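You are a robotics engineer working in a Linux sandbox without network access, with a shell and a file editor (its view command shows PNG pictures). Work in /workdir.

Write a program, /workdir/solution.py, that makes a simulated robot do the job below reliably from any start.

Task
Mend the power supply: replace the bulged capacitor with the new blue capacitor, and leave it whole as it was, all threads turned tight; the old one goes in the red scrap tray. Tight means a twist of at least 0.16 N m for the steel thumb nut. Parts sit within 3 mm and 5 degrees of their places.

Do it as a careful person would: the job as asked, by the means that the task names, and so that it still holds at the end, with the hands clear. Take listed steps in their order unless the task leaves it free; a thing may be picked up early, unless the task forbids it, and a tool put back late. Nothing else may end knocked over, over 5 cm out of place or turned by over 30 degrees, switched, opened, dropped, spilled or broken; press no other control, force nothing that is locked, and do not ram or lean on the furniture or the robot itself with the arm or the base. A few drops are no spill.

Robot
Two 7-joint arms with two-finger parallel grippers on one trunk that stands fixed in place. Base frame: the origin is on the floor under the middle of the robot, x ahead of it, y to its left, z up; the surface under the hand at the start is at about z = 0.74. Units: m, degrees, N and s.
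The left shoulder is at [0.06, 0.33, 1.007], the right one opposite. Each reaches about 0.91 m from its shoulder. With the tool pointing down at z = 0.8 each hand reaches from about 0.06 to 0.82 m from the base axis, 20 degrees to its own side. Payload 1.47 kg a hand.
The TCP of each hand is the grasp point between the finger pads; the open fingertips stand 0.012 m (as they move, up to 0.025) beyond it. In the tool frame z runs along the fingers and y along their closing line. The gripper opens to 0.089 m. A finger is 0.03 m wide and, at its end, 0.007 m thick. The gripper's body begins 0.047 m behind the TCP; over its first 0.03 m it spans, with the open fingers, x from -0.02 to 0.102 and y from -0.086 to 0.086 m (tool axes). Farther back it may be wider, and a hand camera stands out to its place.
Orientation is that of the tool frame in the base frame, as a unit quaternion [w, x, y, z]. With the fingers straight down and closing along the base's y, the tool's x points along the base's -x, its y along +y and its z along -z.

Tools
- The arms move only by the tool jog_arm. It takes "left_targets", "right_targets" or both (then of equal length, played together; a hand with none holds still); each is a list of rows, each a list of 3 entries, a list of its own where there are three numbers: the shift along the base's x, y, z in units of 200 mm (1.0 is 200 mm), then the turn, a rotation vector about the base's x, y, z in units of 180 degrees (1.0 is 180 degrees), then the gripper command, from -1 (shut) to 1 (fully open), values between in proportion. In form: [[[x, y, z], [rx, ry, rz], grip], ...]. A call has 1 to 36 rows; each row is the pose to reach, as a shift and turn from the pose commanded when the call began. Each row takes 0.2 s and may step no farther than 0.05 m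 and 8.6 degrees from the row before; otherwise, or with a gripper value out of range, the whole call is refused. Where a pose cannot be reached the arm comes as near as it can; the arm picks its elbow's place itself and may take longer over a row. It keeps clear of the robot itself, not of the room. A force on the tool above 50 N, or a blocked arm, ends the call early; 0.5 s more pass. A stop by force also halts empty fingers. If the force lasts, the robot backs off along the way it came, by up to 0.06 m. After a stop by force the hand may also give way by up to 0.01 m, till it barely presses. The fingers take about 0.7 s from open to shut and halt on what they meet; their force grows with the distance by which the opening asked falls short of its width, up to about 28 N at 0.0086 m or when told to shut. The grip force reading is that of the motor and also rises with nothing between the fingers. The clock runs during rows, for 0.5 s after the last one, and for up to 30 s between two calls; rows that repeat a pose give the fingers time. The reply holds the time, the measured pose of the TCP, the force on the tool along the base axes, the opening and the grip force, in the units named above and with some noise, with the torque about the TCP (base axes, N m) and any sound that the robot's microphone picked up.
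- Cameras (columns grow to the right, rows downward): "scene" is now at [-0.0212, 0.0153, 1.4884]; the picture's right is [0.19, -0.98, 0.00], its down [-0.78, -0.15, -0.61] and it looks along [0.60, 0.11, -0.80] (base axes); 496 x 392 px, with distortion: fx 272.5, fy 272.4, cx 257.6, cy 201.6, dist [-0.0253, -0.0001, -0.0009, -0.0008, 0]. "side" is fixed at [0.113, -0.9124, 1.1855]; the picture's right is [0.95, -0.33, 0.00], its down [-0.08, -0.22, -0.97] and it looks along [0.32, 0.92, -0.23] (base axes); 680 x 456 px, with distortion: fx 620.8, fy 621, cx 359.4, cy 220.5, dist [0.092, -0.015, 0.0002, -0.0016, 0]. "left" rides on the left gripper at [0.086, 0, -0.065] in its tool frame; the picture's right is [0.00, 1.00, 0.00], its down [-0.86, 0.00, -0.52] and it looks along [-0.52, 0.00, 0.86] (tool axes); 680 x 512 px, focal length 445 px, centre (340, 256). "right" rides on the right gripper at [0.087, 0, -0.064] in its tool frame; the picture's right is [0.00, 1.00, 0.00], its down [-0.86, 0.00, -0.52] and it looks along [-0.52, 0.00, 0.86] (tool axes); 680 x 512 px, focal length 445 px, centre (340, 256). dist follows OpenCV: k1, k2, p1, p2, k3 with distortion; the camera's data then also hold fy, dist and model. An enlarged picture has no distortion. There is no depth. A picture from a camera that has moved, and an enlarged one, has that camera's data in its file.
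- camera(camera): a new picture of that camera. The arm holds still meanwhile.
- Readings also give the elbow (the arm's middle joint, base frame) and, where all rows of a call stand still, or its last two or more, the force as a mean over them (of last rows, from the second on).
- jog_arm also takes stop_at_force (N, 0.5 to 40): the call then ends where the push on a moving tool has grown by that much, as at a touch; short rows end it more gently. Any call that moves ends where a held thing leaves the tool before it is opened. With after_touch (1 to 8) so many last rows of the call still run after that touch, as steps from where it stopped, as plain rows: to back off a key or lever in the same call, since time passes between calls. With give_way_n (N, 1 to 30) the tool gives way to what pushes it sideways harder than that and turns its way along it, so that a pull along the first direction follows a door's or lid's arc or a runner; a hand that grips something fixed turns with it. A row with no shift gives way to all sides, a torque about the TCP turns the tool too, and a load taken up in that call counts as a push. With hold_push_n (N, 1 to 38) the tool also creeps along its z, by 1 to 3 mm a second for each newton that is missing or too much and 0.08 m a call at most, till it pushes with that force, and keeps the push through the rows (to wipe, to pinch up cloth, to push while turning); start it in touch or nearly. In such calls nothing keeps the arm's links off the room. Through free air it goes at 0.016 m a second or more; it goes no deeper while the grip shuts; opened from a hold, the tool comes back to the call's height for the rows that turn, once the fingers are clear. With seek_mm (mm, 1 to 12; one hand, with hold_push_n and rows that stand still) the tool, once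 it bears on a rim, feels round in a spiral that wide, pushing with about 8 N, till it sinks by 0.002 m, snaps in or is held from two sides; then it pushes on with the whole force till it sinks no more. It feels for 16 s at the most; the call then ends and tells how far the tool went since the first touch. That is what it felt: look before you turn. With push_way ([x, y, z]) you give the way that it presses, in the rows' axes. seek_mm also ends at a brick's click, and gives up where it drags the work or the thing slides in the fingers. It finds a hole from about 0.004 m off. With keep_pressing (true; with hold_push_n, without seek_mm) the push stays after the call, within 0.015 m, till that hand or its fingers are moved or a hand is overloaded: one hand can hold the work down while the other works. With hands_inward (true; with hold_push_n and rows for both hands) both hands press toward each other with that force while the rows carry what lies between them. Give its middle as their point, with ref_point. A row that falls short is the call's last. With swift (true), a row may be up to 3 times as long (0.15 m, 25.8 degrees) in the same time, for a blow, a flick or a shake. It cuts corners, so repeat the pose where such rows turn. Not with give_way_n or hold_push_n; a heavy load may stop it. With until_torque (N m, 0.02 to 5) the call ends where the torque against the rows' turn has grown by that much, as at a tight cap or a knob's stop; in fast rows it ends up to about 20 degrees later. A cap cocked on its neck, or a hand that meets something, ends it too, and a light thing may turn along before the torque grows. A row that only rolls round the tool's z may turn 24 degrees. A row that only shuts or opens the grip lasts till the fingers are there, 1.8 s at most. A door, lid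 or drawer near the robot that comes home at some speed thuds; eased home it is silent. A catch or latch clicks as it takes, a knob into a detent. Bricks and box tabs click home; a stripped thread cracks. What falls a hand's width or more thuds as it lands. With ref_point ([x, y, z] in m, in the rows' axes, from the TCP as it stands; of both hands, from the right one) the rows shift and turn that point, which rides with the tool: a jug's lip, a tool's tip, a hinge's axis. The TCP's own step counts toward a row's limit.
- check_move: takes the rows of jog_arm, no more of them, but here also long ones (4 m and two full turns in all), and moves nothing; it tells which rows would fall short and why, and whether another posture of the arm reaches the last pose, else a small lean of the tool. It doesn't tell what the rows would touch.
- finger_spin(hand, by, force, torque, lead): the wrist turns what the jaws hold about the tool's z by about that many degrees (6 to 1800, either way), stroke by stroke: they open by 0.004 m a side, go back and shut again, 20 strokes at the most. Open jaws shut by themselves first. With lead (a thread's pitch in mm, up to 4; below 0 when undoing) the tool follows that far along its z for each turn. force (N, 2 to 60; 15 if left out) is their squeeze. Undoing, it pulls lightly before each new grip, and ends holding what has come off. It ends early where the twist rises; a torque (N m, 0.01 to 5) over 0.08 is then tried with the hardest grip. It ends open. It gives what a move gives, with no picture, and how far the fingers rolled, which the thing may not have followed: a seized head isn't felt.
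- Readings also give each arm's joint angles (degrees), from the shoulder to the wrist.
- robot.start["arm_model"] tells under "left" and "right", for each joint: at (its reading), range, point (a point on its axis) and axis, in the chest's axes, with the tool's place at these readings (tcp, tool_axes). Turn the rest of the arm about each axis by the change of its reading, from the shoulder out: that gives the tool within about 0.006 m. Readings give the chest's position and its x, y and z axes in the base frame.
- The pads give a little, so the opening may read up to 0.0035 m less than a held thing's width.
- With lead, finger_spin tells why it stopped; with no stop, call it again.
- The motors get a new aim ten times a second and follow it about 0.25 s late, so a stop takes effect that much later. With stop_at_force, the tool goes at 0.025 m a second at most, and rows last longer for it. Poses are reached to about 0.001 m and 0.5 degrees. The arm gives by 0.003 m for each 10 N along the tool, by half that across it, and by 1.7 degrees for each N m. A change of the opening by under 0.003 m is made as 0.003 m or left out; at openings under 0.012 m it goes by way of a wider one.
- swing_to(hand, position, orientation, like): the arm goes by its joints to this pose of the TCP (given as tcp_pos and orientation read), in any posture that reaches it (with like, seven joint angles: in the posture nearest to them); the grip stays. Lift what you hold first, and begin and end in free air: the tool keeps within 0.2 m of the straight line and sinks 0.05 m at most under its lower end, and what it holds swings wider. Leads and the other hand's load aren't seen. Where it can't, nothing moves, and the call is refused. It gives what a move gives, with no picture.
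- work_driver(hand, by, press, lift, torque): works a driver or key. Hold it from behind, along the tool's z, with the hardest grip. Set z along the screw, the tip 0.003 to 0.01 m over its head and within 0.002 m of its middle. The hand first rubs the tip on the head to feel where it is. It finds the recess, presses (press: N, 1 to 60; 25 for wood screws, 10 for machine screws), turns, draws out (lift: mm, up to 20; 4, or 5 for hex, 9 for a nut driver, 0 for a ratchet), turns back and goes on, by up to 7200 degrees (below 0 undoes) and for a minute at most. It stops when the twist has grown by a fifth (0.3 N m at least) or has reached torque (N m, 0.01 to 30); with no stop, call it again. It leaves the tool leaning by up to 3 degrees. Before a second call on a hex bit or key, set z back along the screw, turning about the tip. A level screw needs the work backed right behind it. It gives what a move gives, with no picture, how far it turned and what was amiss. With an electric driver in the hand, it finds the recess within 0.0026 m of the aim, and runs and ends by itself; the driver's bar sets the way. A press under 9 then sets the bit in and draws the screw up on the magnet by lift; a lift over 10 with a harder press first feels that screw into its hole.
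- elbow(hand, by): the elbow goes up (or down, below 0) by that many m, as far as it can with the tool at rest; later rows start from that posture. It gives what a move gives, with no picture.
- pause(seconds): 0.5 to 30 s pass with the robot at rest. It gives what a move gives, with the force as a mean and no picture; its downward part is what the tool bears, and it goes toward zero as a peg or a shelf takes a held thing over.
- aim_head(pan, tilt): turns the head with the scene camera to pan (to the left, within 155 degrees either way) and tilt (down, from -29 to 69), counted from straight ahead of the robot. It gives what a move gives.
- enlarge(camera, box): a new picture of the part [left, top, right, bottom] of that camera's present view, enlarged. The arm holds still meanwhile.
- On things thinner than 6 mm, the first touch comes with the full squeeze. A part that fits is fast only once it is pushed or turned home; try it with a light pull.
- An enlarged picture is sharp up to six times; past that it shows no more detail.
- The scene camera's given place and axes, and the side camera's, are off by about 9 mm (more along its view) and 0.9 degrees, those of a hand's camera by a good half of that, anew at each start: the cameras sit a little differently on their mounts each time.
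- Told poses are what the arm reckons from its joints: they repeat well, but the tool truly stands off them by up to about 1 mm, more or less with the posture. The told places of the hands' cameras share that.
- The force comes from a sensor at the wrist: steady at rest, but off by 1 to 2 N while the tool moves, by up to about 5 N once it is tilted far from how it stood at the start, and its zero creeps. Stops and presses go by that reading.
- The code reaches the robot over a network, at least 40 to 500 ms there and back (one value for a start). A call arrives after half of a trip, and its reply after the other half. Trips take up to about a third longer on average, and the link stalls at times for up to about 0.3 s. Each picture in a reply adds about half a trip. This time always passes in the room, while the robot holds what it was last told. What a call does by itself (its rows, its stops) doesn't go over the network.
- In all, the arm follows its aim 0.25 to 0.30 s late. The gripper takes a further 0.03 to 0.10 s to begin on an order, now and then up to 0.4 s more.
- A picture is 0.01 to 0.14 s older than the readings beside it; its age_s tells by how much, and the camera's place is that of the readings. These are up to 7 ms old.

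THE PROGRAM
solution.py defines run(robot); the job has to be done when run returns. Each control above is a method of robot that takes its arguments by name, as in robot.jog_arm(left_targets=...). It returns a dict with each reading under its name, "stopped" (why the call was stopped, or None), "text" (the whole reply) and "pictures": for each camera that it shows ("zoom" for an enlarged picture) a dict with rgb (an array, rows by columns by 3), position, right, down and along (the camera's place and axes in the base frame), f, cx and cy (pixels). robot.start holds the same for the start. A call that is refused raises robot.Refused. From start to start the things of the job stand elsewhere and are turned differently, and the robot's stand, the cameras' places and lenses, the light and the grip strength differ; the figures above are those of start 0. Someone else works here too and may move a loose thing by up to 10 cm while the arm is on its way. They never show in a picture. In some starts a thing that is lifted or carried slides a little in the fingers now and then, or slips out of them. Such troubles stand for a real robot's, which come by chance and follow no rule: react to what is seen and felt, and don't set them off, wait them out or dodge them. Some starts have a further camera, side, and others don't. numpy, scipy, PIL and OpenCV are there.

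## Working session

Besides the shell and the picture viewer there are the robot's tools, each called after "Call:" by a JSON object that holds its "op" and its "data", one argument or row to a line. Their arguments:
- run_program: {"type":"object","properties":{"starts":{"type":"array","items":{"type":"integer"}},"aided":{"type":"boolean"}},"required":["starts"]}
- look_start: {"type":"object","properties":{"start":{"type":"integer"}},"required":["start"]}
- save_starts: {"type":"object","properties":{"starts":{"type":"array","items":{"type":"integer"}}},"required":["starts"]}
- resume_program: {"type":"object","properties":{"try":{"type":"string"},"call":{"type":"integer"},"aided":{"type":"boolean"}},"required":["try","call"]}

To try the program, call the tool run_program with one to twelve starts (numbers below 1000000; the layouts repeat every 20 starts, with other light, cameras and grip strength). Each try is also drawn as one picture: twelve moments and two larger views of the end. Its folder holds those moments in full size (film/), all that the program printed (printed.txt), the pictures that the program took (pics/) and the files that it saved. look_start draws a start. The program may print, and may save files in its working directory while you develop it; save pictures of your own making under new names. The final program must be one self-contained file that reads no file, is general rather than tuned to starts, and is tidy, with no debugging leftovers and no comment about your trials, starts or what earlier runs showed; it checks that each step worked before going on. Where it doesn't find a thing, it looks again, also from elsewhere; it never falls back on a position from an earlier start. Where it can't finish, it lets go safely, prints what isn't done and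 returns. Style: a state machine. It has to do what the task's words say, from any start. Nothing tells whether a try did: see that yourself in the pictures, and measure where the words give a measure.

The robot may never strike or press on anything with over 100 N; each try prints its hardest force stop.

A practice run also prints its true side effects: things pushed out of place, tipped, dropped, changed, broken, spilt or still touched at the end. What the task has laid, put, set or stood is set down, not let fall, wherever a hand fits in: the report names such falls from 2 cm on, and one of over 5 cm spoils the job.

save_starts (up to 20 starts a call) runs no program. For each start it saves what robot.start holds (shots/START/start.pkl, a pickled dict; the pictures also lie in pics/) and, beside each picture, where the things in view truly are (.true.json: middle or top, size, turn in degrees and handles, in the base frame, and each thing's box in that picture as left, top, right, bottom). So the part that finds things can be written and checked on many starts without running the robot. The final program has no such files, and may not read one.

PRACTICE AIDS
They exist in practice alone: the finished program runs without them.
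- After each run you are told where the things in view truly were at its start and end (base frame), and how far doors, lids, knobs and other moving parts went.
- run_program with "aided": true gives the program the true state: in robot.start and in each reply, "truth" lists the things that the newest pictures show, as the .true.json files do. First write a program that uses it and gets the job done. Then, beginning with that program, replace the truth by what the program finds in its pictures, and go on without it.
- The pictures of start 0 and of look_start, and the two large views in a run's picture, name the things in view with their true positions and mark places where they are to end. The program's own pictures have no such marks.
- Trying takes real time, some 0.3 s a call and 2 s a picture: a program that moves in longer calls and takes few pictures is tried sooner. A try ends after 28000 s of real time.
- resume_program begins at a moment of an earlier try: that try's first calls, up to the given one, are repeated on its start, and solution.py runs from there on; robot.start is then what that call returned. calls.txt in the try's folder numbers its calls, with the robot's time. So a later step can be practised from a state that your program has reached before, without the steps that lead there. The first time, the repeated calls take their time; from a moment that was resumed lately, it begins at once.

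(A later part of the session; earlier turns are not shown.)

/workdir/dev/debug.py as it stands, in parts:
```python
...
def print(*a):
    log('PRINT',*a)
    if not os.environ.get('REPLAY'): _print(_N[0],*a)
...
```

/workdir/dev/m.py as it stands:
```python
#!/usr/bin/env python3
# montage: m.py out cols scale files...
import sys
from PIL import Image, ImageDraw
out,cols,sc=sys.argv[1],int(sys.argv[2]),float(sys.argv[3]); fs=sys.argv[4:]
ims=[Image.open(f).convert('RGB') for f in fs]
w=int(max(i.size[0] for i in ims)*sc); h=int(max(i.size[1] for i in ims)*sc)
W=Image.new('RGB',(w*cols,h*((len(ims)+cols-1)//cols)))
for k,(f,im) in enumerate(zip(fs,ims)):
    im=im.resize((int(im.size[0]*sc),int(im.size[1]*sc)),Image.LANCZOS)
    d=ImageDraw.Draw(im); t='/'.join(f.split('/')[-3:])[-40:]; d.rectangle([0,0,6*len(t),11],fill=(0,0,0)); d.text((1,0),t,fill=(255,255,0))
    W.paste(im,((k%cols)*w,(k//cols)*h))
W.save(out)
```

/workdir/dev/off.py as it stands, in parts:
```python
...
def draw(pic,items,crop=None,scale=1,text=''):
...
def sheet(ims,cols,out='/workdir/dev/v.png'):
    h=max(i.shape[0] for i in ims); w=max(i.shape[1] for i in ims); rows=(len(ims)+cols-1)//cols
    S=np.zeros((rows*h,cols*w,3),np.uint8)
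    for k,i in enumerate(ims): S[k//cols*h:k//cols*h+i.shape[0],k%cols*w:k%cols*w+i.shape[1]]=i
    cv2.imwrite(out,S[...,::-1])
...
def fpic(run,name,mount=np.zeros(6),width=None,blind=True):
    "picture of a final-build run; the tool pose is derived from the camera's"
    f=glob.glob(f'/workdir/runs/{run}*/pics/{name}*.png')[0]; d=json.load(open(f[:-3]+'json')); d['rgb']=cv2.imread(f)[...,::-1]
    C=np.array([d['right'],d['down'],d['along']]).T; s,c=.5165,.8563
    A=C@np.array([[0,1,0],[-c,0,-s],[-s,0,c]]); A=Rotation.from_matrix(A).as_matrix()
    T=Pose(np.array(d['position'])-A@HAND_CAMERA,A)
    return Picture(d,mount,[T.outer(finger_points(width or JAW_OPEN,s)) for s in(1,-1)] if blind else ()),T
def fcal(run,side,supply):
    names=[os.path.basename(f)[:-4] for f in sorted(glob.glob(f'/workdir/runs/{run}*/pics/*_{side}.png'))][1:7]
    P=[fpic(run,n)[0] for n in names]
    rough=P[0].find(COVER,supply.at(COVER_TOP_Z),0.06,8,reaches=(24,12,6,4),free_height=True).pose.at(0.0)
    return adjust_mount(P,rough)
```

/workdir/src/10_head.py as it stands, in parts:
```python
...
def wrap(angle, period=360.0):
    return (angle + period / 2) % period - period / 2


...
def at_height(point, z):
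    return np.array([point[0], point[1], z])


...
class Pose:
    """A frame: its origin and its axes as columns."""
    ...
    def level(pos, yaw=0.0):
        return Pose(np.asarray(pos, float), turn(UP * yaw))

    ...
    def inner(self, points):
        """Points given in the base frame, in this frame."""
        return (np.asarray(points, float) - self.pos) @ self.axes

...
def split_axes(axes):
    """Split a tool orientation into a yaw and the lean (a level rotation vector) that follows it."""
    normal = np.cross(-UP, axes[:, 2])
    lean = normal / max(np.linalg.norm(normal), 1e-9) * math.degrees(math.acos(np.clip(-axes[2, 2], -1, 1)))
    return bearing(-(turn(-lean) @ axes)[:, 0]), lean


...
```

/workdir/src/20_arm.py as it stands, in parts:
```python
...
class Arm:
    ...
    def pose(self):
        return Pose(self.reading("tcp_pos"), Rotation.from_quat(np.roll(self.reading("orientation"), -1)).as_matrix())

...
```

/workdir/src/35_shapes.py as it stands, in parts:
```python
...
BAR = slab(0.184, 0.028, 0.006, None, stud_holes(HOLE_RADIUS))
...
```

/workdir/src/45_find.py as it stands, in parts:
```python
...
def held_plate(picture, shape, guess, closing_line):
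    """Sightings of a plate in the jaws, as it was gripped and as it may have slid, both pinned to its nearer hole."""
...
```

View /workdir/dev/v.png

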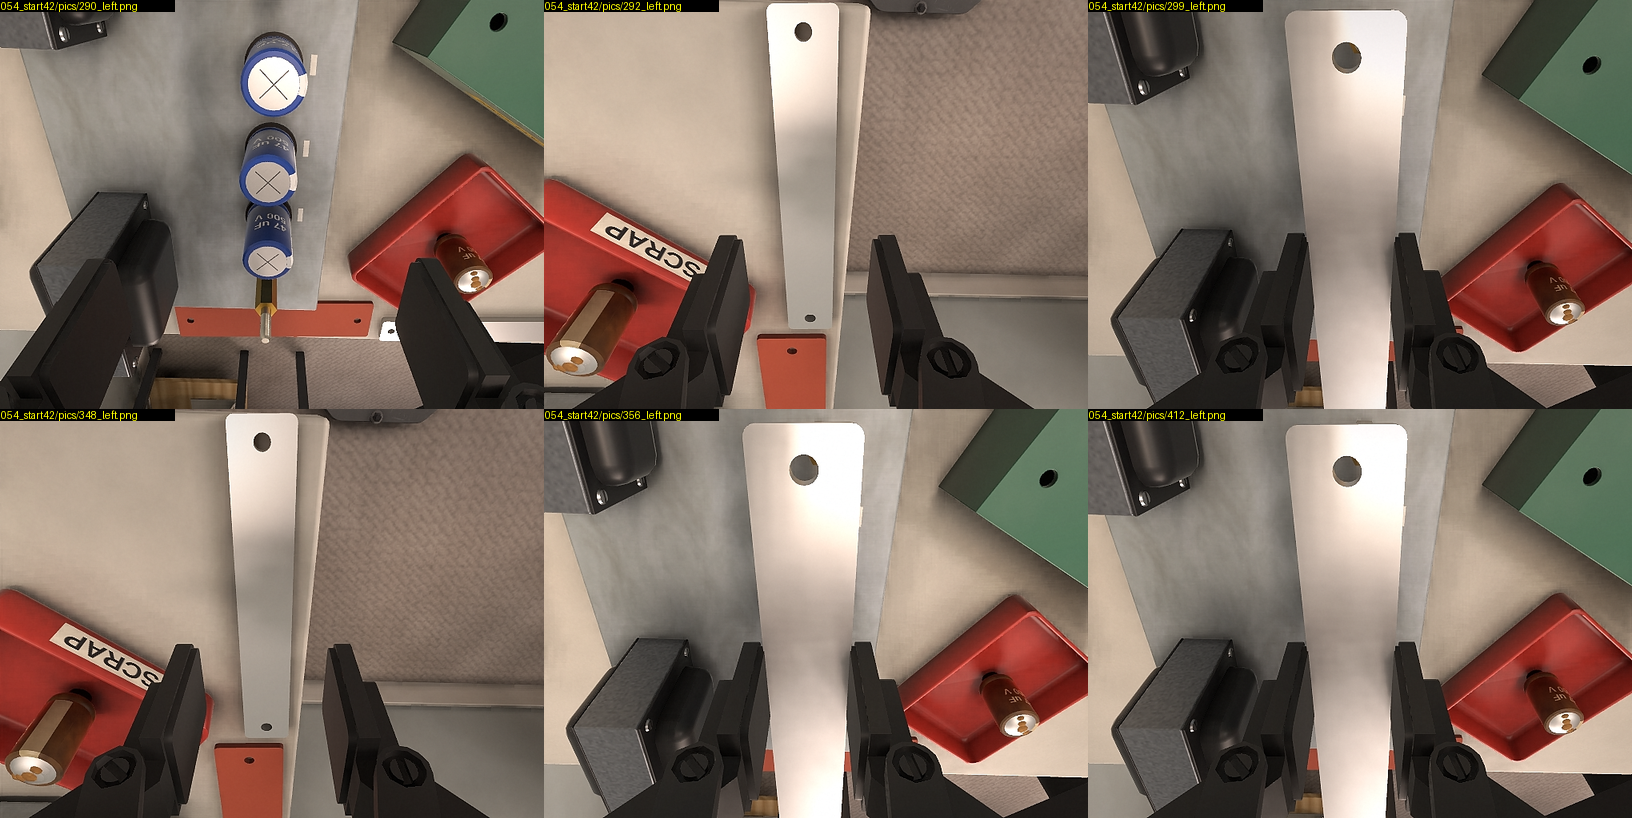

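```bash
cd /workdir && cat src/40_calib.py; grep -n "def held_plate" -A28 src/45_find.py; sed -n 225,330p src/60_job.py; cat dev/t66.py | head -50
```

```text
def stud_places(supply, z):
    return supply.at(z).outer([[-STUD_SPAN / 2, 0, 0], [STUD_SPAN / 2, 0, 0]])


def adjust_mount(pictures, supply):
    """Find the error of a hand camera's told pose, and the supply's frame, from the nuts in several pictures.

    The first picture has to show the whole cover, whose long edges give the supply's yaw.
    """
    mount = np.zeros(6)
    for radius in (0.025, 0.004):
        marks = []
        for picture in pictures:
            picture.remount(mount)
            for index, place in enumerate(stud_places(supply, NUT_TOP_Z)):
                if picture.sample(place[None, None])[1].all():
                    nut = picture.find(NUT, Pose.level(place), radius, free_height=True)
                    if nut.sure and nut.seen > 0.7:
                        marks.append((picture, index, picture.project(nut.pose.pos)))
        if len(marks) < 5:
            raise Trouble("the nuts did not show in enough pictures")

        def unpack(values):
            return values[:6] * ([0.001] * 3 + [1] * 3), supply.moved([values[6] / 1000, values[7] / 1000, 0], UP * values[8])

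        def misfit(values):
            trial_mount, trial_supply = unpack(values)
            errors = [values[:3] / 15, values[3:6] / 2]
            for picture, index, pixel in marks:
                picture.remount(trial_mount)
                errors.append(picture.project(stud_places(trial_supply, NUT_TOP_Z)[index]) - pixel)
            return np.concatenate(errors)

        result = least_squares(misfit, least_squares(misfit, np.zeros(9), loss="soft_l1").x, loss="cauchy")
        mount, supply = unpack(result.x)
    pictures[0].remount(mount)
    skew = wrap(pictures[0].fit(COVER, supply.at(COVER_TOP_Z)).pose.yaw - supply.yaw)
    best_known = stud_places(supply, 0.0)[Counter(index for _, index, _ in marks).most_common(1)[0][0]]
    return mount, screw(supply, best_known, skew, 90, lead=0)[-1]
24:def held_plate(picture, shape, guess, closing_line):
25-    """Sightings of a plate in the jaws, as it was gripped and as it may have slid, both pinned to its nearer hole."""
26-    def near_hole(pose):
27-        return min(pose.outer([[-STUD_SPAN / 2, 0, 0], [STUD_SPAN / 2, 0, 0]]), key=lambda hole: flat_distance(hole, picture.eye))
28-
29-    def pinned(pose):
30-        return pose.moved([*(cast(mark.pose.pos, picture.eye, near_hole(pose)[2]) - near_hole(pose)[:2]), 0])
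31-
32-    mark = picture.find(HOLE, Pose.level(near_hole(guess)), 0.012, free_height=True)
33-    if not mark.sure:
34-        raise Trouble("the hole of the plate in the fingers does not show")
35-    gripped, loosely = picture.fit(shape, pinned(guess)), {"free_height": True, "tilts": [closing_line]}
36-    return gripped, picture.fit(shape, pinned(picture.fit(shape, gripped.pose, WIDE_REACHES, **loosely).pose), **loosely)
37-
38-
39-def cover_face(pictures, sighting):
40-    """A sighting of the cover with the shape for the face that is up: a side with its label, the top, or the opening."""
41-    label = lattice(np.linspace(-0.045, 0.045, 19), (-0.006, 0, 0.006), (0,))
42-    if any(picture.share(YELLOW, sighting.pose, label) > 0.3 for picture in pictures):
43-        return max((pictures[0].fit_askew(COVER_ON_SIDE, sighting.pose @ Pose.level([0, 0, 0], flip), pictures[1])
44-                    for flip in (0, 180)), key=lambda seen: seen.merit)
45-    top_up = any(hole_shows(picture, sighting.pose) for picture in pictures)
46-    return sighting if top_up else replace(sighting, shape=COVER_UPTURNED)
47-
48-
49-def fallen_plate(pictures, shape, guess):
50-    """Sightings of a plate in two pictures; flat on the bench if that fits as well as any other way."""
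51-    sightings = pictures[0].find_askew(pictures[1], shape, guess)
52-    sightings = [cover_face(pictures, sighting) for sighting in sightings] if shape is COVER else sightings
            if (part is not self.bench.tray and 0.02 < min(half[:2]) < 0.1 and flat_distance(frame.pos, around.pos) < 0.17
                    and self.bench.supply.inner(frame.pos)[1] < 0.06):
                levels.append((frame, math.hypot(*half[:2]) + 0.02, frame.pos[2] + half[2]))
        found = []
        for (picture, other), (frame, radius, floor) in itertools.product((pictures, pictures[::-1]), levels):
            for sighting in self.sightings(picture, part, frame, radius, floor=floor):
                if sighting.sure:
                    second = other.find(sighting.shape, sighting.pose, 0.008, 6)
                    found.append((sighting.merit + (second.support - 0.66) * second.seen, sighting.pose))
        return [(merit, part.shape, pose) for merit, pose in found if merit > part.shape.least_merit + 0.05]

    def measure_hold(self):
        """See how the part sits in the fingers."""
        part, picture, tool = self.part, self.arm.look(at_load=True), self.arm.pose
        guess = tool @ self.hold.inverse()
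        if part.shape in PLATES:
            gripped, slid = held_plate(picture, part.shape, guess, tool.axes[:, 1])
        else:
            gripped = picture.find(part.shape, guess, 0.012)
            slid = picture.fit(part.shape, gripped.pose, WIDE_REACHES, free_height=True)
        sighting = slid if slid.support > gripped.support and not slid.pose.near(gripped.pose, 0.002, 3) else gripped
        if sighting.support < 0.4:
            raise Trouble(f"the {part.name} does not sit well in the fingers")
        pose = part is self.bench.new and cross_pose(picture, sighting.pose) or sighting.pose
        self.hold = pose.inverse() @ tool

    # ---- taking and leaving

    def close_on(self, pose, grip, by_touch=False):
        """Lower the open jaws round the part from above its pose, and shut them. A fallen plate is gripped deep."""
        arm, part = self.arm, self.part
        tool, width, askew = part.tool_pose(pose, grip), part.width(pose, grip), not part.fitted and part.askew(pose)
        growth = (tip_length(width) - tip_length(arm.opening)) * -tool.axes[2, 2] + 0.0005
        shortfall = (0.004 + abs(pose.axes[2, 1]) * 0.01 if askew
                     else np.clip(0.4 * part.depth, 0.002, 0.009) + max(grip.deeper, 0))
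        self.bench.misses.append(tool)
        met = arm.feel(tool.moved(-UP * (0.009 if askew else (growth + 0.004) * by_touch)), gentle=0.016 if askew else 0.008)
        if met < (by_touch and not askew) or arm.pose.pos[2] > tool.pos[2] + shortfall:
            self.bump = pose
            raise Trouble(f"the fingers did not get down round the {part.name}")
        if met:
            arm.rise(growth)
        full_width = 2 * part.half_width
        arm.squeeze(*((min(part.height, full_width), math.hypot(part.height, full_width)) if askew else (width, width)))
        self.bench.misses.pop()
        self.take_over(pose, grip)

    def take_over(self, pose, grip):
        """Note that the jaws hold the part, which they have centred; a plate that they hold flat they have levelled."""
        arm, part, tool = self.arm, self.part, self.arm.pose
        part.fitted, part.spot, part.refuted = False, part.spot if part.fitted or part.astray else pose, ()
        if part.tilt(pose) == UPTURNED:
            pose = pose.moved(rotation=UP * (grip.yaw + 90))
        if part.tilt(pose) == UPRIGHT:
            roll = math.degrees(math.asin(pose.axes[2, 1]))
            held = math.copysign(min(math.degrees(math.acos(min((arm.width + 0.002) / 2 / part.half_width, 1))), 35), roll)
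            levelling = pose.axes[:, 0] * (held * (part.shape in PLATES) - roll)
            pose = pose.moved(-tool.axes[:, 1] * tool.inner(pose.pos)[1], levelling)
        self.grip, self.hold, arm.load_width = grip, pose.inverse() @ tool, arm.width

    def let_go(self):
        """Open the jaws gently and draw the hand back along its fingers."""
        arm = self.arm
        width, self.hold = arm.width, None
        arm.jaws(width + 0.0055)
        arm.jaws(min(width + 0.014, JAW_OPEN))
        back = line(arm.aim, arm.aim.outer([0, 0, -0.032]), 0.011)
        arm.follow(back + line(back[-1], back[-1].pos + UP * (HOVER - 0.032), 0.02))

    def set_down(self, spot):
        """Carry the part to a pose and leave it there once it touches."""
        arm, tool = self.arm, on_bench(spot @ self.hold)
        doubt = 0.02 if self.part.pose and self.part.askew(self.part.pose) else 0.0
        again = 0.008 * bool(self.bench.blocked)
        leeway = (0.02 if self.part.shape in PLATES else min(self.part.depth - 0.003, 0.013)) + doubt + again
        self.bench.blocked.append(self.part.box(spot))
        self.travel(tool.moved(UP * (0.025 + doubt)))
        met = arm.feel(tool.moved(-UP * (0.008 + doubt / 2 + again)), gentle=0.022 + 1.5 * doubt + again)
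        if not met or arm.pose.pos[2] > tool.pos[2] + leeway:
            self.bump = spot
            raise Trouble(f"the {self.part.name} did not come to rest where it should")
        self.bench.blocked.pop()
        self.part.pose = spot
        self.let_go()

    def is_fast(self, free, lead_in=()):
        """After the poses of lead_in, pull lightly at what the jaws hold. If it is loose, it ends 10 mm higher."""
        arm = self.arm
        path = [arm.aim, *lead_in]
        arm.follow(path + [path[-1].moved(UP * 0.002)] * 3)
        return free - arm.support > 1.8 or arm.feel(arm.aim.moved(UP * 0.008), force=4)

    def unload(self, free):
        """Rise until the tool bears no more than it did in free air."""
        for _ in range(5):
            if self.arm.support - free < 1:
                break
            self.arm.rise(0.0003 * (self.arm.support - free))

    # ---- states: getting to know the bench

    def survey(self):
        for self.arm in self.arms:
            self.arm.opening = JAW_OPEN
            self.arm.follow(self.arm.route(self.arm.aim, self.arm.rest_pose, swing=16), swift=True)
            self.arm.raise_elbow()
from t50 import *
# left nut ways
for run in sorted(glob.glob('/workdir/runs/051_*')+glob.glob('/workdir/runs/043_*')):
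    ss=snaps(run)
    for c in ss:
        J=load(run,c); B=J.bench; nut=B.nuts[0]
        if not nut.fitted and nut.pose: break
    arm=J.arm=nut.arm; J.part=nut; top=at_height(B.home(nut).pos,.881); T=J.nut_tool(top,1); J.grip=Grip(0,nut.pitch)
    J.hold=Pose.level(top,split_axes(T.axes)[0]).inverse()@T
    R=recs(run); r=R[c-6][2]; J.link.readings=dict(r); J.link.readings[arm.side+'_joint angles']=[0]*6+[arm.sign*arm.wrist_angle(T)]; J.link.readings[arm.side+'_gripper_width']=.0235; arm.aim=T
    way=J.low_way((nut.pose@J.hold).moved(UP*.025))
    print(run[-11:],len(way),'maxwrist %.0f'%max(abs(arm.wrist_angle(p)) for p in way),' '.join('%d,%d,%d'%tuple(np.round((B.supply.inner((p@J.hold.inverse()).pos)-[0,0,.754])*100)) for p in way))
```

```bash
cd /workdir && cat src/30_picture.py
```

```text
# ---------------------------------------------------------------- pictures

def paint(hue, spread, saturation):
    """Make a test that rates pixels from 0 to 1 for having this colour."""
    def rate(rgb):
        hsv = cv2.cvtColor(np.ascontiguousarray(rgb, np.float32) / 255, cv2.COLOR_RGB2HSV)
        near = 1 - (np.abs(wrap(hsv[..., 0] - hue)) - spread) / 6
        return np.clip(np.minimum(near, (hsv[..., 1] - saturation) / 0.08), 0, 1)
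    return rate


GREEN, RED, BLUE = paint(138, 38, 0.1), paint(6, 12, 0.42), paint(229, 11, 0.42)
WOOD, BROWN, YELLOW = paint(35, 12, 0.28), paint(24, 16, 0.2), paint(49, 12, 0.4)
WIDE_REACHES = 14, 8, 5, 3, 2


@dataclass(eq=False)
class Shape:
    """How a thing looks: convex solids and rims about the middle of its top, its colour, its symmetry.

    Rims face up; each of the marks comes with the way that it faces.
    """
    solids: list
    rims: list
    colour: object = None
    period: float = 0.0
    least_merit: float = 0.55
    marks: tuple = ()

    @property
    def size(self):
        return max(np.linalg.norm(solid, axis=1).max() for solid in self.solids)

    @property
    def height(self):
        return -min(solid[:, 2].min() for solid in self.solids)

    def silhouettes(self, pose, eye):
        """For each solid, the corners on its outline as seen from eye."""
        return [solid[cv2.convexHull(np.float32(cast(pose.outer(solid), eye, pose.pos[2]) - pose.pos[:2]),
                                     returnPoints=False)[:, 0]] for solid in self.solids]

    def edges(self, pose, eye, spacing):
        """Points on the edges that show from eye, in the thing's frame, and their normals as cast on its level."""
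        outlines = self.silhouettes(pose, eye)
        hulls = [np.float32(cast(pose.outer(line), eye, pose.pos[2]) - pose.pos[:2]) for line in outlines]
        marks = [mark for mark, way in [*((rim, UP) for rim in self.rims), *self.marks] if (pose.inner(eye) - mark[0]) @ way > 0]
        points, onward = [], []
        for index, line in enumerate(outlines + marks):
            others = [hull for other, hull in enumerate(hulls) if index < len(hulls) and other != index]
            for a, b in zip(line, np.roll(line, -1, axis=0)):
                count = math.ceil(np.linalg.norm(b - a) / spacing)
                middle = cast(pose.outer((a + b) / 2), eye, pose.pos[2]) - pose.pos[:2]
                if all(cv2.pointPolygonTest(hull, tuple(middle), False) < 0 for hull in others):
                    points += [a + (b - a) * (i + 0.5) / count for i in range(count)]
                    onward += [(b - a) / np.linalg.norm(b - a) * 1e-4] * count
        points = np.array(points)
        along = cast(pose.outer(points + onward), eye, pose.pos[2]) - cast(pose.outer(points), eye, pose.pos[2])
        return points, along[:, ::-1] * [1, -1] / np.maximum(np.linalg.norm(along, axis=1, keepdims=True), 1e-12)


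def cast(points, eye, z):
    """Where the lines of sight from eye through the points meet the level z."""
    rays = np.asarray(points) - eye
    return eye[:2] + rays[..., :2] * ((z - eye[2]) / np.minimum(rays[..., 2:], -1e-3))


@dataclass
class Sighting:
    """A fitted pose, the share of its edges that the picture bears out, the share in view, the share with its colour."""
    shape: Shape
    pose: Pose
    support: float
    seen: float
    tint: float

    @property
    def merit(self):
        return self.support * min(self.seen / 0.4, 1) * min(self.tint / 0.25, 1)

    @property
    def sure(self):
        return self.merit > self.shape.least_merit


class Picture:
    """A picture and its camera; mount is the measured error of the told camera pose, in the camera's axes.

    What lies in the blinds is ignored, and so is what a screen of known things hides.
    """

    def __init__(self, data, mount=np.zeros(6), blinds=()):
        self.data, self.screen = data, None
        self.rgb = cv2.GaussianBlur(data["rgb"].astype(np.float32), (0, 0), 0.8)
        self.remount(mount)
        self.clear = np.pad(np.ones(np.array(self.rgb.shape[:2]) - 6, np.float32), 3)
        for blind in blinds:
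            cv2.fillConvexPoly(self.clear, cv2.convexHull(np.int32(self.project(blind).clip(-9999, 9999))), 0)
        self.clear = cv2.erode(self.clear, np.ones((7, 7)))

    def remount(self, mount):
        told = np.array([self.data["right"], self.data["down"], self.data["along"]], float).T
        self.eye = np.array(self.data["position"], float) + told @ mount[:3]
        self.axes = told @ turn(mount[3:])

    def project(self, points):
        """Pixels (column, row) of points given as an array [..., 3]."""
        local = (np.asarray(points) - self.eye) @ self.axes
        depth = np.maximum(local[..., 2], 1e-4)
        x, y = local[..., 0] / depth, local[..., 1] / depth
        if "dist" in self.data:
            k1, k2, p1, p2, k3 = self.data["dist"]
            r = np.minimum(x * x + y * y, 3.0)
            gain = 1 + k1 * r + k2 * r ** 2 + k3 * r ** 3
            x, y = (x * gain + 2 * p1 * x * y + p2 * (r + 2 * x * x),
                    y * gain + p1 * (r + 2 * y * y) + 2 * p2 * x * y)
        return np.stack([self.data["cx"] + self.data["f"] * x,
                         self.data["cy"] + self.data.get("fy", self.data["f"]) * y], axis=-1)

    def grain(self, points):
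        """The size of a pixel at the points."""
        return np.maximum((np.asarray(points) - self.eye) @ self.axes[:, 2], 0.02) / self.data["f"]

    def straight_over(self, point):
        return flat_distance(self.eye, point) < 0.3 * (self.eye[2] - point[2])

    def sample(self, points, blur=0.0):
        """Colours at a two-dimensional array of points, and whether each of them is in plain view."""
        pixels = np.float32(self.project(points).clip(-9999, 9999))
        rgb = cv2.GaussianBlur(self.rgb, (0, 0), blur) if blur > 0.5 else self.rgb
        return (cv2.remap(rgb, pixels, None, cv2.INTER_LINEAR, borderMode=cv2.BORDER_REPLICATE),
                cv2.remap(self.clear, pixels, None, cv2.INTER_NEAREST))

    def plan(self, frame, half, pitch):
        """The picture laid on a frame's plane, 2 * half + 1 cells square, with x along the columns."""
        steps = np.arange(-half, half + 1) * pitch
        cells = np.stack([*np.meshgrid(steps, steps), np.zeros((len(steps), len(steps)))], axis=-1)
        return self.sample(frame.outer(cells), 0.4 * pitch / self.grain(frame.pos))

    def scan(self, shape, guess, radius, swing, allowed=None, count=1, coarse=0.0):
        """The poses within radius and swing of the guess whose outline and colour match best, each after its score."""
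        size = shape.size
        pitch = min(max(size / 24, min(radius / 50, 0.0014)), 0.002, radius / 12) if shape.period else 0.0008
        pitch = max(pitch, radius / 200, 0.7 * self.grain(guess.pos), coarse)
        arm, reach = math.ceil(1.25 * size / pitch) + 4, math.ceil(radius / pitch)
        rgb, clear = self.plan(Pose.level(guess.pos), arm + reach, pitch)
        dx, dy = (ndimage.gaussian_filter(np.sqrt(rgb), (1, 1, 0), order=order) for order in ((0, 1, 0), (1, 0, 0)))
        weight = cv2.erode(clear, np.ones((3, 3))) / ((dx * dx + dy * dy).sum(2) + 0.01)
        tint = (shape.colour(rgb) - 0.3) * clear if shape.colour else 0 * clear
        field = np.float32(np.stack([(dx * dx - dy * dy).sum(2) * weight, 2 * (dx * dy).sum(2) * weight, tint], axis=-1))
        offsets = np.stack(np.meshgrid(*[np.arange(-reach, reach + 1) * pitch] * 2, [0.0]), axis=-1)[:, :, 0]
        swing = min(swing, shape.period / 2)
        poses = [guess.moved(rotation=UP * yaw)
                 for yaw in np.linspace(-swing, swing, 2 * math.ceil(math.radians(swing) * size / pitch / 2) + 1)]
        scores = np.array([cv2.matchTemplate(field, self.stencil(shape, pose, arm, pitch), cv2.TM_CCORR) for pose in poses])
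        best = scores.max(axis=0)
        peaks = np.argwhere(best == ndimage.maximum_filter(best, 7))
        peaks = peaks[np.argsort(-best[tuple(peaks.T)])[:60]]
        peaks = (peaks[allowed(guess.pos + offsets[tuple(peaks.T)])] if allowed else peaks)[:count]
        return [(best[row, column], poses[scores[:, row, column].argmax()].moved(offsets[row, column])) for row, column in peaks]

    def find(self, shape, guess, radius, swing=0, allowed=None, **options):
        """The sighting near the guess that the picture bears out best."""
        def within(places):
            near = np.linalg.norm(places - guess.pos, axis=-1) < radius + 0.002
            return near & allowed(places) if allowed else near

        tile = 2 * radius if shape.period else min(2 * radius, np.linalg.norm(guess.pos - self.eye) / 4)
        steps = np.arange(-round(radius / tile - 0.01), round(radius / tile - 0.01) + 1) * tile
        peaks = [peak for shift in lattice(steps, steps, (0,)) if np.linalg.norm(shift) < radius + 0.7 * tile
                 for peak in self.scan(shape, guess.moved(shift), tile / 2, swing, within, count=4)]
        poses = [pose for _, pose in sorted(peaks, key=lambda peak: -peak[0])[:2 if radius < 0.03 else 4]]
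        if shape.period and radius > 0.03:
            poses = [self.scan(shape, pose, 0.015, 8)[0][1] for pose in poses]
        sightings = [self.fit(shape, pose, **options) for pose in poses or [guess]]
        return max((replace(sighting, support=0.0) if allowed and not allowed(sighting.pose.pos[None])[0] else sighting
                    for sighting in sightings), key=lambda sighting: sighting.merit)

    def find_askew(self, other, shape, guess, radius=0.16):
        """Sightings of a plate at any height and tilt, from this and another picture of the same place."""
        singles = []
        for picture in (self, other):
            peaks = [peak for z in BENCH_Z + np.arange(0.005, 0.13, 0.025)
                     for peak in picture.scan(shape, guess.at(z), radius, 180, count=3, coarse=0.003)]
            singles += [picture.fit_askew(shape, pose) for _, pose in sorted(peaks, key=lambda peak: -peak[0])[:8]]
        return [self.fit_askew(shape, single.pose, other) for single in sorted(singles, key=lambda single: -single.merit)[:10]]

    def fit_askew(self, shape, pose, *also):
        return self.fit(shape, pose, (16, 10, 6, 3, 2), free_height=True, tilts=pose.axes.T[:2], also=also)

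    def stencil(self, shape, pose, arm, pitch):
        """What scan expects of a pose: the direction of its edges, and its colour inside them but not around."""
        def cells(points):
            flat = cast(pose.outer(points), self.eye, pose.pos[2]) - pose.pos[:2]
            return np.int32(np.round(flat / pitch + arm))

        stencil = np.zeros((2 * arm + 1, 2 * arm + 1, 3), np.float32)
        points, normals = shape.edges(pose, self.eye, pitch)
        (columns, rows), (nx, ny) = cells(points).clip(0, 2 * arm).T, normals.T
        np.add.at(stencil[..., :2], (rows, columns), np.stack([nx * nx - ny * ny, 2 * nx * ny], axis=1) / len(points))
        inside = np.zeros(stencil.shape[:2], np.uint8)
        cv2.fillConvexPoly(inside, cells(shape.silhouettes(pose, self.eye)[0]), 1)
        around = cv2.dilate(inside, np.ones((9, 9))) - inside
        stencil[..., 2] = inside / inside.sum() - 0.5 * around / max(around.sum(), 1)
        return stencil

    def fit(self, shape, pose, reaches=(5, 3, 2), free_height=False, tilts=(), also=()):
        """Draw a pose onto the nearest edges, here and in the pictures of also.

        reaches are the half widths of the search in pixels, tilts the axes about which the pose may tip.
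        """
        pivots = np.array([UP * (shape.period > 0), *tilts])
        for reach in reaches:
            matches = [EdgeMatch(picture, shape, pose, reach) for picture in (self, *also)]

            def shifted(change):
                return pose.moved(change[:3] * [0.001, 0.001, 0.001 * free_height], change[3:] @ pivots)

            def misfit(change):
                trial = shifted(change)
                return np.concatenate([*(match.weight * match.errors(trial) for match in matches), 0.05 * change])

            pose = shifted(least_squares(misfit, np.zeros(3 + len(pivots)), loss="cauchy", f_scale=reach / 4, max_nfev=12).x)
        borne_out, seen, total = sum(match.counts(pose) for match in matches)
        body = shape.solids[0]
        inside = (body + np.roll(body, 1, axis=0) + body.mean(axis=0)) / 3
        tint = max(picture.share(shape.colour, pose, inside) for picture in (self, *also)) if shape.colour else 1.0
        return Sighting(shape, pose, math.sqrt((borne_out / np.maximum(seen, 1)).prod()), (seen / total).min(), tint)

    def share(self, colour, pose, points):
        """How much of what shows of these points of a frame has the colour."""
        rgb, clear = self.sample(pose.outer(points)[None])
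        return float((colour(rgb) * clear).sum() / max(clear.sum(), 1))


class EdgeMatch:
    """The edges of a shape in some pose, each point with the strongest change of colour within reach pixels of it."""

    def __init__(self, picture, shape, pose, reach):
        self.eye, self.level = picture.eye, pose.pos[2]
        self.points, self.normals = shape.edges(pose, self.eye, min(shape.size / 16, 0.002))
        flat = cast(pose.outer(self.points), self.eye, self.level)
        spots, across = np.insert(flat, 2, self.level, axis=1), np.insert(self.normals, 2, 0, axis=1)
        self.grain = np.maximum(picture.grain(spots), min(reach, 5) * 1e-4)
        steps = np.arange(-reach - 1, reach + 1.1, 0.5)
        lines = spots[:, None] + np.outer(self.grain, steps)[..., None] * across[:, None]
        along = (np.cross(across, UP) * self.grain[:, None])[:, None]
        samples = [picture.sample(lines + along * side) for side in (-1.5, 0, 1.5)]
        profile, self.seen = sum(rgb for rgb, _ in samples) / 3, samples[1][1].min(axis=1) > 0
        if picture.screen:
            self.seen &= picture.screen.shows(pose.outer(self.points), self.eye)
        contrast = np.linalg.norm(profile[:, 2:] - profile[:, :-2], axis=2)
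        peak = 1 + (contrast * np.exp(-(steps[1:-1] / reach) ** 2 / 2))[:, 1:-1].argmax(axis=1)
        before, top, after = (contrast[np.arange(len(peak)), peak + side] for side in (-1, 0, 1))
        offset = steps[1:-1][peak] + 0.25 * np.clip((before - after) / np.minimum(before - 2 * top + after, -1e-6), -2, 2)
        self.found = flat + self.normals * (offset * self.grain)[:, None]
        self.weight = self.seen * np.clip(top / 8, 0, 1)

    def errors(self, pose):
        """By how many pixels each point of a pose misses the edge found for it."""
        return ((cast(pose.outer(self.points), self.eye, self.level) - self.found) * self.normals).sum(axis=1) / self.grain

    def counts(self, pose):
        """How many points are borne out, in view and there at all; each for the edges across and along the shape."""
        lengthwise = (self.normals @ heading(pose.yaw)[:2]) ** 2
        kinds = [self.weight * (np.abs(self.errors(pose)) < 1.2), self.seen, np.ones(len(self.seen))]
        return np.array(kinds) @ np.array([lengthwise, 1 - lengthwise]).T
```

```bash
cd /workdir/dev && cat > t67.py <<'E'
from off import *
run='054_start42'
true=Pose.level([.6577,.0423,0],-45)
for side in('left','right'):
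    m,s=fcal(run,side,true); print(side,m,s.pos,s.yaw)
m,s=fcal(run,'left',true)
ims=[]
for n in('299','356','412','468','524','579'):
    pic,T=fpic(run,n+'_left',m,width=.022)
    print(n,T.pos,split_axes(T.axes)[:3] if 1 else '')
    for dz in(0.0,):
        guess=Pose.level(at_height(T.pos,T.pos[2]-0.008),split_axes(T.axes)[0])
        g,sl=held_plate(pic,BAR,guess,T.axes[:,1])
        for x in(g,sl): print('   ',T.inner(x.pose.pos)*1000,'yaw rel %.2f'%wrap(x.pose.yaw-split_axes(T.axes)[0]),'sup %.2f'%x.support, x.pose.axes[2])
    ims.append(draw(pic,[(BAR,g.pose)],text=n))
sheet(ims[:3],3)
E
python3 t67.py; sed -n 1,140p ../src/50_parts.py
```

```text
left [ 0.0019  0.0065 -0.0052  0.1398  0.4287  0.4602] [0.6565 0.0413 0.    ] -45.190360531810995
right [-0.0012 -0.0053  0.0103  0.0875  0.1747 -0.0513] [0.658  0.0446 0.    ] -44.78091530769155
299 [0.6666 0.0349 0.8968] (136.71379004991906, array([ 0.0224, -0.0862,  0.    ]))
    [-10.9297   1.5299   7.989 ] yaw rel 0.12 sup 0.36 [0. 0. 1.]
    [-12.5282  -0.2867  18.0168] yaw rel 0.13 sup 0.87 [ 0.0028 -0.      1.    ]
356 [0.6676 0.0347 0.8967] (137.20026610028523, array([-0.0273, -0.1533,  0.    ]))
    [-11.6401   1.4619   7.9713] yaw rel -0.08 sup 0.31 [0. 0. 1.]
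    [-13.2317  -0.3359  18.0511] yaw rel -0.11 sup 0.84 [-0.0012 -0.      1.    ]
412 [0.6676 0.0344 0.8967] (136.85258937547368, array([ 0.1839,  0.17  , -0.    ]))
    [-11.8273   1.523    8.0512] yaw rel 0.03 sup 0.32 [0. 0. 1.]
    [-13.5286  -0.3114  18.2701] yaw rel 0.05 sup 0.80 [0.002 0.    1.   ]
468 [0.6668 0.0351 0.897 ] (136.68504473922772, array([ 0.0409, -0.3621,  0.    ]))
    [-11.6476   1.4343   7.9453] yaw rel -0.18 sup 0.33 [0. 0. 1.]
    [-13.2926  -0.3721  18.2218] yaw rel -0.17 sup 0.84 [-0.0004 -0.      1.    ]
524 [0.6668 0.0352 0.897 ] (136.65281780850003, array([ 0.0461,  0.0154, -0.    ]))
    [-10.8773   1.3968   8.0076] yaw rel -0.35 sup 0.33 [0. 0. 1.]
    [-12.5519  -0.3844  18.2626] yaw rel -0.33 sup 0.89 [0.0026 0.     1.    ]
579 [0.6671 0.0344 0.8969] (136.62125473856696, array([-0.0974,  0.3852,  0.    ]))
    [-11.0836   1.4563   8.0499] yaw rel -0.16 sup 0.38 [0. 0. 1.]
    [-13.1759  -0.306   18.032 ] yaw rel -0.10 sup 0.84 [0.0059 0.     1.    ]


# ---------------------------------------------------------------- the parts and the room for them

@dataclass(frozen=True)
class Grip:
    """A way to take a part: the tool's yaw against the part's, its pitch, its slide toward the camera's side,
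    the play of the open jaws, how much deeper than usual the fingers go, and by how much the part is then righted."""
    yaw: float
    pitch: float = 0.0
    slide: float = 0.0
    play: float = 0.007
    deeper: float = 0.0
    righting: int = 0


@dataclass(eq=False)
class Part:
    """A thing of the job. Its frame lies in the middle of its top.

    home is its pose in the supply's frame, pose where it lies loose, spot where it is to be set down. While it is
    lost it has no pose: last is where it went missing, and refuted holds the poses where it turned out not to be.
    hemmed_in_by holds the neighbours that had to give way to it since it was last taken.
    """
    name: str
    shape: Shape
    depth: float = 0.0
    home: Pose = None
    pose: Pose = None
    spot: Pose = None
    fitted: bool = False
    lying_shape: Shape = None
    arm: Arm = None
    pitch: float = 0.0
    twist: float = 0.0
    last: Pose = None
    refuted: tuple = ()
    hemmed_in_by: tuple = ()
    in_the_way: bool = False

    @property
    def corners(self):
        points = np.vstack(self.shape.solids)
        return points.min(axis=0), points.max(axis=0)

    @property
    def height(self):
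        return self.shape.height

    @property
    def half_width(self):
        return self.corners[1][1]

    @property
    def points(self):
        low, high = self.corners
        return lattice(*(np.linspace(a, b, 2 + int((b - a) / step)) for a, b, step in zip(low, high, (0.025, 0.03, 0.07))))

    def box(self, pose):
        """The level box around it in a pose."""
        frame = Pose.level(pose.pos, pose.yaw)
        points = frame.inner(pose.outer(np.vstack(self.shape.solids)))
        return box_between(frame, points.min(axis=0), points.max(axis=0))

    def surroundings(self, pose, margin):
        frame, half = self.box(pose)
        return frame, half + [margin, margin, 0.1]

    def boxes(self, pose):
        """The room that it takes up: the tray is hollow."""
        if self.shape is not TRAY:
            return [self.box(pose)]
        low, high = self.corners
        inner_low, inner_high = low + [0.008, 0.008, TRAY_FLOOR_Z - BENCH_Z], high - 0.008
        return [*(box_between(pose, low, np.where(axis, inner_low, high)) for axis in np.eye(3)),
                *(box_between(pose, np.where(axis, inner_high, low), high) for axis in np.eye(3)[:2])]

    def floor(self, pose):
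        frame, half = self.box(pose)
        return frame.pos[2] - half[2]

    def middle(self, pose):
        return pose.outer([0, 0, -self.height / 2])

    def hidden(self, pose, clutter, eye):
        """The share of it that other things hide from an eye."""
        return 1 - clutter.shows(pose.outer(self.shape.solids[0][::1 + len(self.shape.solids[0]) // 10]), eye).mean()

    def lose(self, pose):
        self.fitted, self.pose, self.last, self.twist = False, None, pose, 0.0
        self.shape = COVER if self.toppled else self.shape

    @property
    def toppled(self):
        """Whether it is the cover with another face up. Its shape and frame then go by that face."""
        return self.shape in (COVER_ON_SIDE, COVER_UPTURNED)

    @property
    def tilts(self):
        """The angles at which its axis can come to rest."""
        if self.shape is NUT:
            return UPRIGHT, LYING, UPTURNED, *LEANING
        return (UPRIGHT, LYING) if self.lying_shape else (UPRIGHT,)

    def tilt(self, pose):
        """The nearest of these angles to a pose."""
        angle = math.degrees(math.atan2(math.hypot(*pose.axes[:2, 2]), pose.axes[2, 2]))
        return min(self.tilts, key=lambda tilt: abs(tilt - angle))

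    def lies(self, pose):
        """Whether it is a round thing that does not stand on an end."""
        return UPRIGHT < self.tilt(pose) < UPTURNED

    def askew(self, pose):
        """Whether it is a plate that does not lie flat on the bench."""
        return self.shape in PLATES and not pose.near(self.resting(pose.pos, pose.yaw), 0.001, 1)

    @property
    def astray(self):
        """Whether it is loose and not known to rest on the bare bench."""
        return not self.fitted and (self.pose is None or self.askew(self.pose) or self.floor(self.pose) > BENCH_Z + 0.002)

    def resting(self, place, yaw=0.0, tilt=UPRIGHT, floor=BENCH_Z):
        """Its pose when it rests on a level."""
        pose = Pose(at_height(place, 0.0), turn(UP * yaw) @ turn([tilt, 0, 0]))
        return pose.at(floor - self.floor(pose))

    def width(self, pose, grip):
        """Its size along the closing line of the jaws."""
        if self.lies(pose):
            return self.height if grip.yaw % 180 == 0 else 2 * self.half_width
        roll = math.asin(abs(pose.axes[2, 1]))
        return 2 * self.half_width * math.cos(roll) + self.height * math.sin(roll)

    def tool_pose(self, pose, grip):
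        """The tool's pose for a grip: its axis runs through the part, its fingers end at the part's depth."""
        width, axes = self.width(pose, grip), tool_axes(pose.yaw + grip.yaw, grip.pitch)
        if self.tilt(pose) != UPRIGHT:
            point = pose.outer([0, 0, (-self.height if width == self.height else self.shape.solids[0][:, 2].min()) / 2])
            point, below = point - heading(pose.yaw + grip.yaw) * grip.slide, point[2] - self.floor(pose) - 0.0006
```

```bash
cd /workdir && sed -n 325,470p src/60_job.py; sed -n 1,23p src/45_find.py;  sed -n 52,200p src/45_find.py
```

```text
    def survey(self):
        for self.arm in self.arms:
            self.arm.opening = JAW_OPEN
            self.arm.follow(self.arm.route(self.arm.aim, self.arm.rest_pose, swing=16), swift=True)
            self.arm.raise_elbow()
        bench, cover = self.bench, self.bench.plates[0]
        for pan in (None, 0, 35, -35):
            if pan is not None:
                self.link.call("aim_head", pan=pan, tilt=50)
            scene = Picture(self.link.call("camera", camera="scene")["pictures"]["scene"])
            sighting = scene.find(COVER, cover.home.moved([0.5, 0, 0]), 0.4, 180, reaches=(4, 2, 1.5))
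            if sighting.sure:
                break
        else:
            raise Trouble("the supply does not show")
        facing_away = sighting.pose.axes[:, 1] @ sighting.pose.pos < 0
        bench.supply = Pose.level(at_height(sighting.pose.pos, 0.0), sighting.pose.yaw + 180 * facing_away)
        bench.front = bench_edge(scene, bench.supply, -bench.supply.axes[:, 1], (-0.1, 0.4))
        bench.left = bench_edge(scene, bench.supply, -bench.supply.axes[:, 0], (-0.15, 0.2))
        middle = bench.supply @ Pose.level([0.05, -0.08, BENCH_Z])
        pixels = scene.project(middle.outer(oblong(0.5, 0.44))).clip(0, np.array(scene.rgb.shape[1::-1]) - 1)
        box = [int(value) for value in (*pixels.min(axis=0), *pixels.max(axis=0))]
        close = Picture(self.link.call("enlarge", camera="scene", box=box)["pictures"]["zoom"])
        for part in (bench.tray, bench.block, bench.new):
            sighting = self.sight(close, part, middle, 0.3)
            part.pose = sighting.pose if sighting.sure else None
        return State.CALIBRATE

    def calibrate(self):
        bench = self.bench
        for arm in self.arms[::-1]:
            if arm.supply:
                continue
            self.use(arm)
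            near, far = sorted(stud_places(bench.supply, NUT_TOP_Z), key=lambda place: flat_distance(place, arm.shoulder))
            along = min((bench.supply.yaw, bench.supply.yaw + 180), key=lambda yaw: abs(wrap(yaw - arm.easy_yaw(near))))
            self.travel(arm.drawn_in(Pose((near + far) / 2 + UP * 0.115 - 0.025 * heading(along), tool_axes(along))), JAW_OPEN)
            pictures = [arm.look()]
            cover = pictures[0].find(COVER, bench.supply.at(COVER_TOP_Z), 0.06, 8, reaches=(24, 12, 6, 4), free_height=True)
            if cover.merit < 0.3:
                raise Trouble(f"the cover does not show to the {arm.side} hand")
            rough = cover.pose.at(0.0)
            near = min(stud_places(rough, NUT_TOP_Z), key=lambda place: flat_distance(place, near))
            order = 1 if arm.wrist_angle(arm.pose) < 0 else -1
            for wrist, offset in ((-120, (0, 0, 0.035)), (-60, (0.06, 0.025, 0.04)), (0, (0, 0, 0.035)),
                                  (60, (0.06, -0.025, 0.04)), (120, (0, 0, 0.035))):
                axes = tool_axes(arm.easy_yaw(near) + order * wrist)
                self.travel(arm.drawn_in(Pose(near - axes @ offset, axes)))
                pictures.append(arm.look())
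            arm.mount, arm.supply = adjust_mount(pictures, rough)
            for part in (bench.tray, bench.block, bench.new):
                part.pose = part.pose and arm.supply @ bench.supply.inverse() @ part.pose
            bench.supply = arm.supply
        for part in (*bench.nuts, *bench.plates, bench.new):
            bench.assign(part)
        bench.book_spots()
        return State.PLAN

    def plan(self):
        """Choose the next part and what to do with it."""
        bench = self.bench
        if bench.supply is None:
            return State.SURVEY
        if bench.new.arm is None:
            return State.CALIBRATE
        strays = ([part for part in bench.parts if part.in_the_way]
                  or [part for part in (*bench.plates, *bench.nuts, bench.new)
                      if part.toppled or part.astray and not (part.shape is NUT and self.troubles[State.SEARCH, part])])
        if bench.tray.pose is None:
            steps = [(bench.tray, True, State.SEARCH)]
        elif self.bump:
            steps = [(None, True, State.REVIEW)]
        elif strays:
            strays.sort(key=lambda part: self.troubles[State.SEARCH, part] + self.troubles[State.FETCH, part])
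            steps = [(strays[0], True, State.FETCH)]
        elif not bench.new.fitted:
            steps = [(bench.new, bench.new.lies(bench.new.pose), State.FETCH),
                     *((nut, nut.fitted, State.UNDO_NUT) for nut in bench.nuts),
                     *((plate, plate.fitted, State.LIFT_OFF) for plate in bench.plates),
                     (bench.old, bench.old.fitted, State.FIND_OLD),
                     (bench.old, not self.scrapped, State.FETCH),
                     (bench.new, True, State.FETCH)]
        else:
            steps = [*((plate, not plate.fitted, State.FETCH) for plate in bench.plates[::-1]),
                     *(step for nut in sorted(bench.nuts[::-1], key=lambda nut: self.troubles[State.SEARCH, nut])
                       for step in ((nut, not nut.fitted, State.FETCH), (nut, nut.twist < SURELY_TIGHT, State.TIGHTEN))),
                     (bench.old, not self.scrapped, State.FETCH),
                     (None, True, State.INSPECT)]
        self.part, _, state = next(step for step in steps if step[1])
        return state

    def search(self):
        """Look for a lost part: on the studs if it was lost there, then from above in widening circles."""
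        part, bench = self.part, self.bench
        last = part.last or bench.supply @ Pose.level([0.05, -0.12, BENCH_Z])
        if part in bench.nuts + bench.plates and flat_distance(last.pos, bench.home(part).pos) < 0.02:
            part.fitted = (self.nut_on_stud() if part.shape is NUT else self.plate_on_studs()) is not None
            if part.fitted:
                return State.PLAN
        rings = [last.pos + radius * heading(angle) for radius, step in ((0.02, 360), (0.18, 60), (0.36, 40))
                 for angle in range(0, 360, step)]
        rings = [place for place in rings
                 if bench.inland(place) > -0.02 and bench.supply.inner(place)[1] < 0.18 and place[0] > 0.25]
        pictures = []
        for place in [last.pos, *rings]:
            pictures = self.look_round(place, afresh=bool(pictures))
            for picture in pictures:
                self.keep_track(picture, 0.0)
            candidates = self.candidates(pictures, part, Pose.level(place, last.yaw))
            for merit, shape, pose in sorted(candidates, key=lambda candidate: -candidate[0]):
                refutals = sum(np.linalg.norm(part.middle(pose) - part.middle(other)) < 0.008 for other in part.refuted)
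                if refutals == 0 or merit > 0.6 + 0.1 * refutals:
                    part.shape, part.pose = shape, pose
                    return State.PLAN
        part.refuted = ()
        raise Trouble(f"the {part.name} is nowhere to be seen")

    def review(self):
        """The hand has met something unforeseen: see where the loose things lie now."""
        place, self.bump, self.bench.blocked = self.bump.pos, None, []
        for picture in self.look_round(place):
            self.keep_track(picture, 0.11)
        return State.PLAN

    # ---- states: handling loose parts

    def fetch(self):
        """Take a part from the bench, with the grip for its next step if there is room and reach for that."""
        part, bench = self.part, self.bench
        if part.pose is None:
            return State.SEARCH
        useful = striped = None
        for looks in range(7):
            if part is bench.old and bench.in_tray(part):
                return State.CHECK_TRAY
            clutter = bench.clutter(part)
            options = [] if part.astray or part.in_the_way else bench.useful_grips(part, part.pose)
            useful = bench.best_grip(part, part.pose, options, clutter, 0.0 if useful else 0.004)
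            choice = useful or bench.best_grip(part, part.pose, bench.any_grips(part, part.pose), clutter, -0.003)
            if choice is None:
                return State.MAKE_ROOM
            arm, grip = choice
            hover = part.tool_pose(part.pose, grip).moved(UP * HOVER)
            opening = part.width(part.pose, grip) + 2 * grip.play
            if looks and arm is self.arm and arm.pose.near(hover, 0.015, 12) and abs(opening - arm.opening) < 0.002:


def bench_edge(picture, supply, outward, across):
    """How far the bench goes on from the supply's middle: the first step in colour that runs right across."""
    distances = np.arange(0.16, 0.6, 0.003)
    rgb, clear = picture.sample(at_height(supply.pos, BENCH_Z) + distances[:, None, None] * outward
                                + np.linspace(*across, 40)[:, None] * np.cross(UP, outward))
    steps = np.linalg.norm(np.log(rgb[4:] + 8) - np.log(rgb[:-4] + 8), axis=2) + (1 - clear[4:])
    crossing = np.quantile(steps, 0.35, axis=1)
    first = int(np.argmax(crossing > min(0.2, crossing.max() / 2)))
    return distances[2 + first + int(crossing[first:first + 5].argmax())]


def hole_shows(picture, plate):
    """Whether a stud hole stands out from the top of a plate in this pose."""
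    for side in (-1, 1):
        rgb, clear = picture.sample(plate.outer([circle(radius, x=side * STUD_SPAN / 2) for radius in (0.0015, 0.007)]))
        inside, around = np.median(rgb, axis=1)
        if clear.all() and np.linalg.norm(inside - around) > 0.3 * np.linalg.norm(around) + 2 * rgb[1].std(axis=0).max():
            return True
    return False


    sightings = [cover_face(pictures, sighting) for sighting in sightings] if shape is COVER else sightings
    best = max(sightings, key=lambda sighting: sighting.merit)
    level = Pose.level(at_height(best.pose.pos, BENCH_Z + best.shape.height), best.pose.yaw)
    flat = pictures[0].fit(best.shape, level, also=pictures[1:])
    sightings = [flat] if flat.merit > best.merit - 0.08 and flat.pose.near(best.pose, 0.006, 15) else sightings
    return [sighting for sighting in sightings if sighting.merit > 0.48]


def cross_pose(picture, cap):
    """An upright capacitor's pose as the cross on its top gives it, turned by as little as fits; None in glare."""
    pitch, arm, reach = 0.0002, 32, 12
    grey = picture.plan(cap, arm + reach, pitch)[0].mean(axis=2)
    darkness = np.float32(np.log((cv2.morphologyEx(grey, cv2.MORPH_CLOSE, np.ones((9, 9))) + 5) / (grey + 5)))
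    x, y = np.meshgrid(*[np.arange(-arm, arm + 1)] * 2)
    angles, scores = np.arange(-45, 45, 0.5), []
    for cos, sin, _ in map(heading, angles + 45):
        lines = np.exp(-np.minimum(abs(x * cos + y * sin), abs(x * sin - y * cos)) ** 2 / 2) * (np.hypot(x, y) < arm)
        scores.append(cv2.matchTemplate(darkness, np.float32(lines), cv2.TM_CCOEFF_NORMED))
    index, row, column = np.unravel_index(np.argmax(scores), np.shape(scores))
    if scores[index][row, column] < 0.45:
        return None
    return cap @ Pose.level([(column - reach) * pitch, (row - reach) * pitch, 0], angles[index])


def stripe_pose(picture, cap):
    """An upright capacitor's pose with x toward its stripe, which lies between two arms of the cross; None in glare."""
    cap = cross_pose(picture, cap)
    if cap is None:
        return None
    sides = [cap @ Pose.level([0, 0, -0.0004], angle) for angle in (0, 90, 180, 270)]
    patch = lattice((0.0112, 0.0118), np.linspace(-0.002, 0.002, 7), (0,))
    paleness = [np.median(picture.sample(side.outer(patch)[None])[0][..., 0]) for side in sides]
    return sides[int(np.argmax(paleness))].at(cap.pos[2]) if max(paleness) > 1.5 * sorted(paleness)[-2] else None
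```

```bash
cd /workdir && P=runs/054_start42/pics; python3 dev/m.py dev/v.png 4 0.6 $P/009_right.png $P/011_right.png $P/014_right.png $P/016_right.png $P/018_right.png $P/020_right.png $P/027_left.png $P/029_left.png $P/032_left.png $P/034_left.png $P/036_left.png $P/038_left.png
```

```text
(no output)
```

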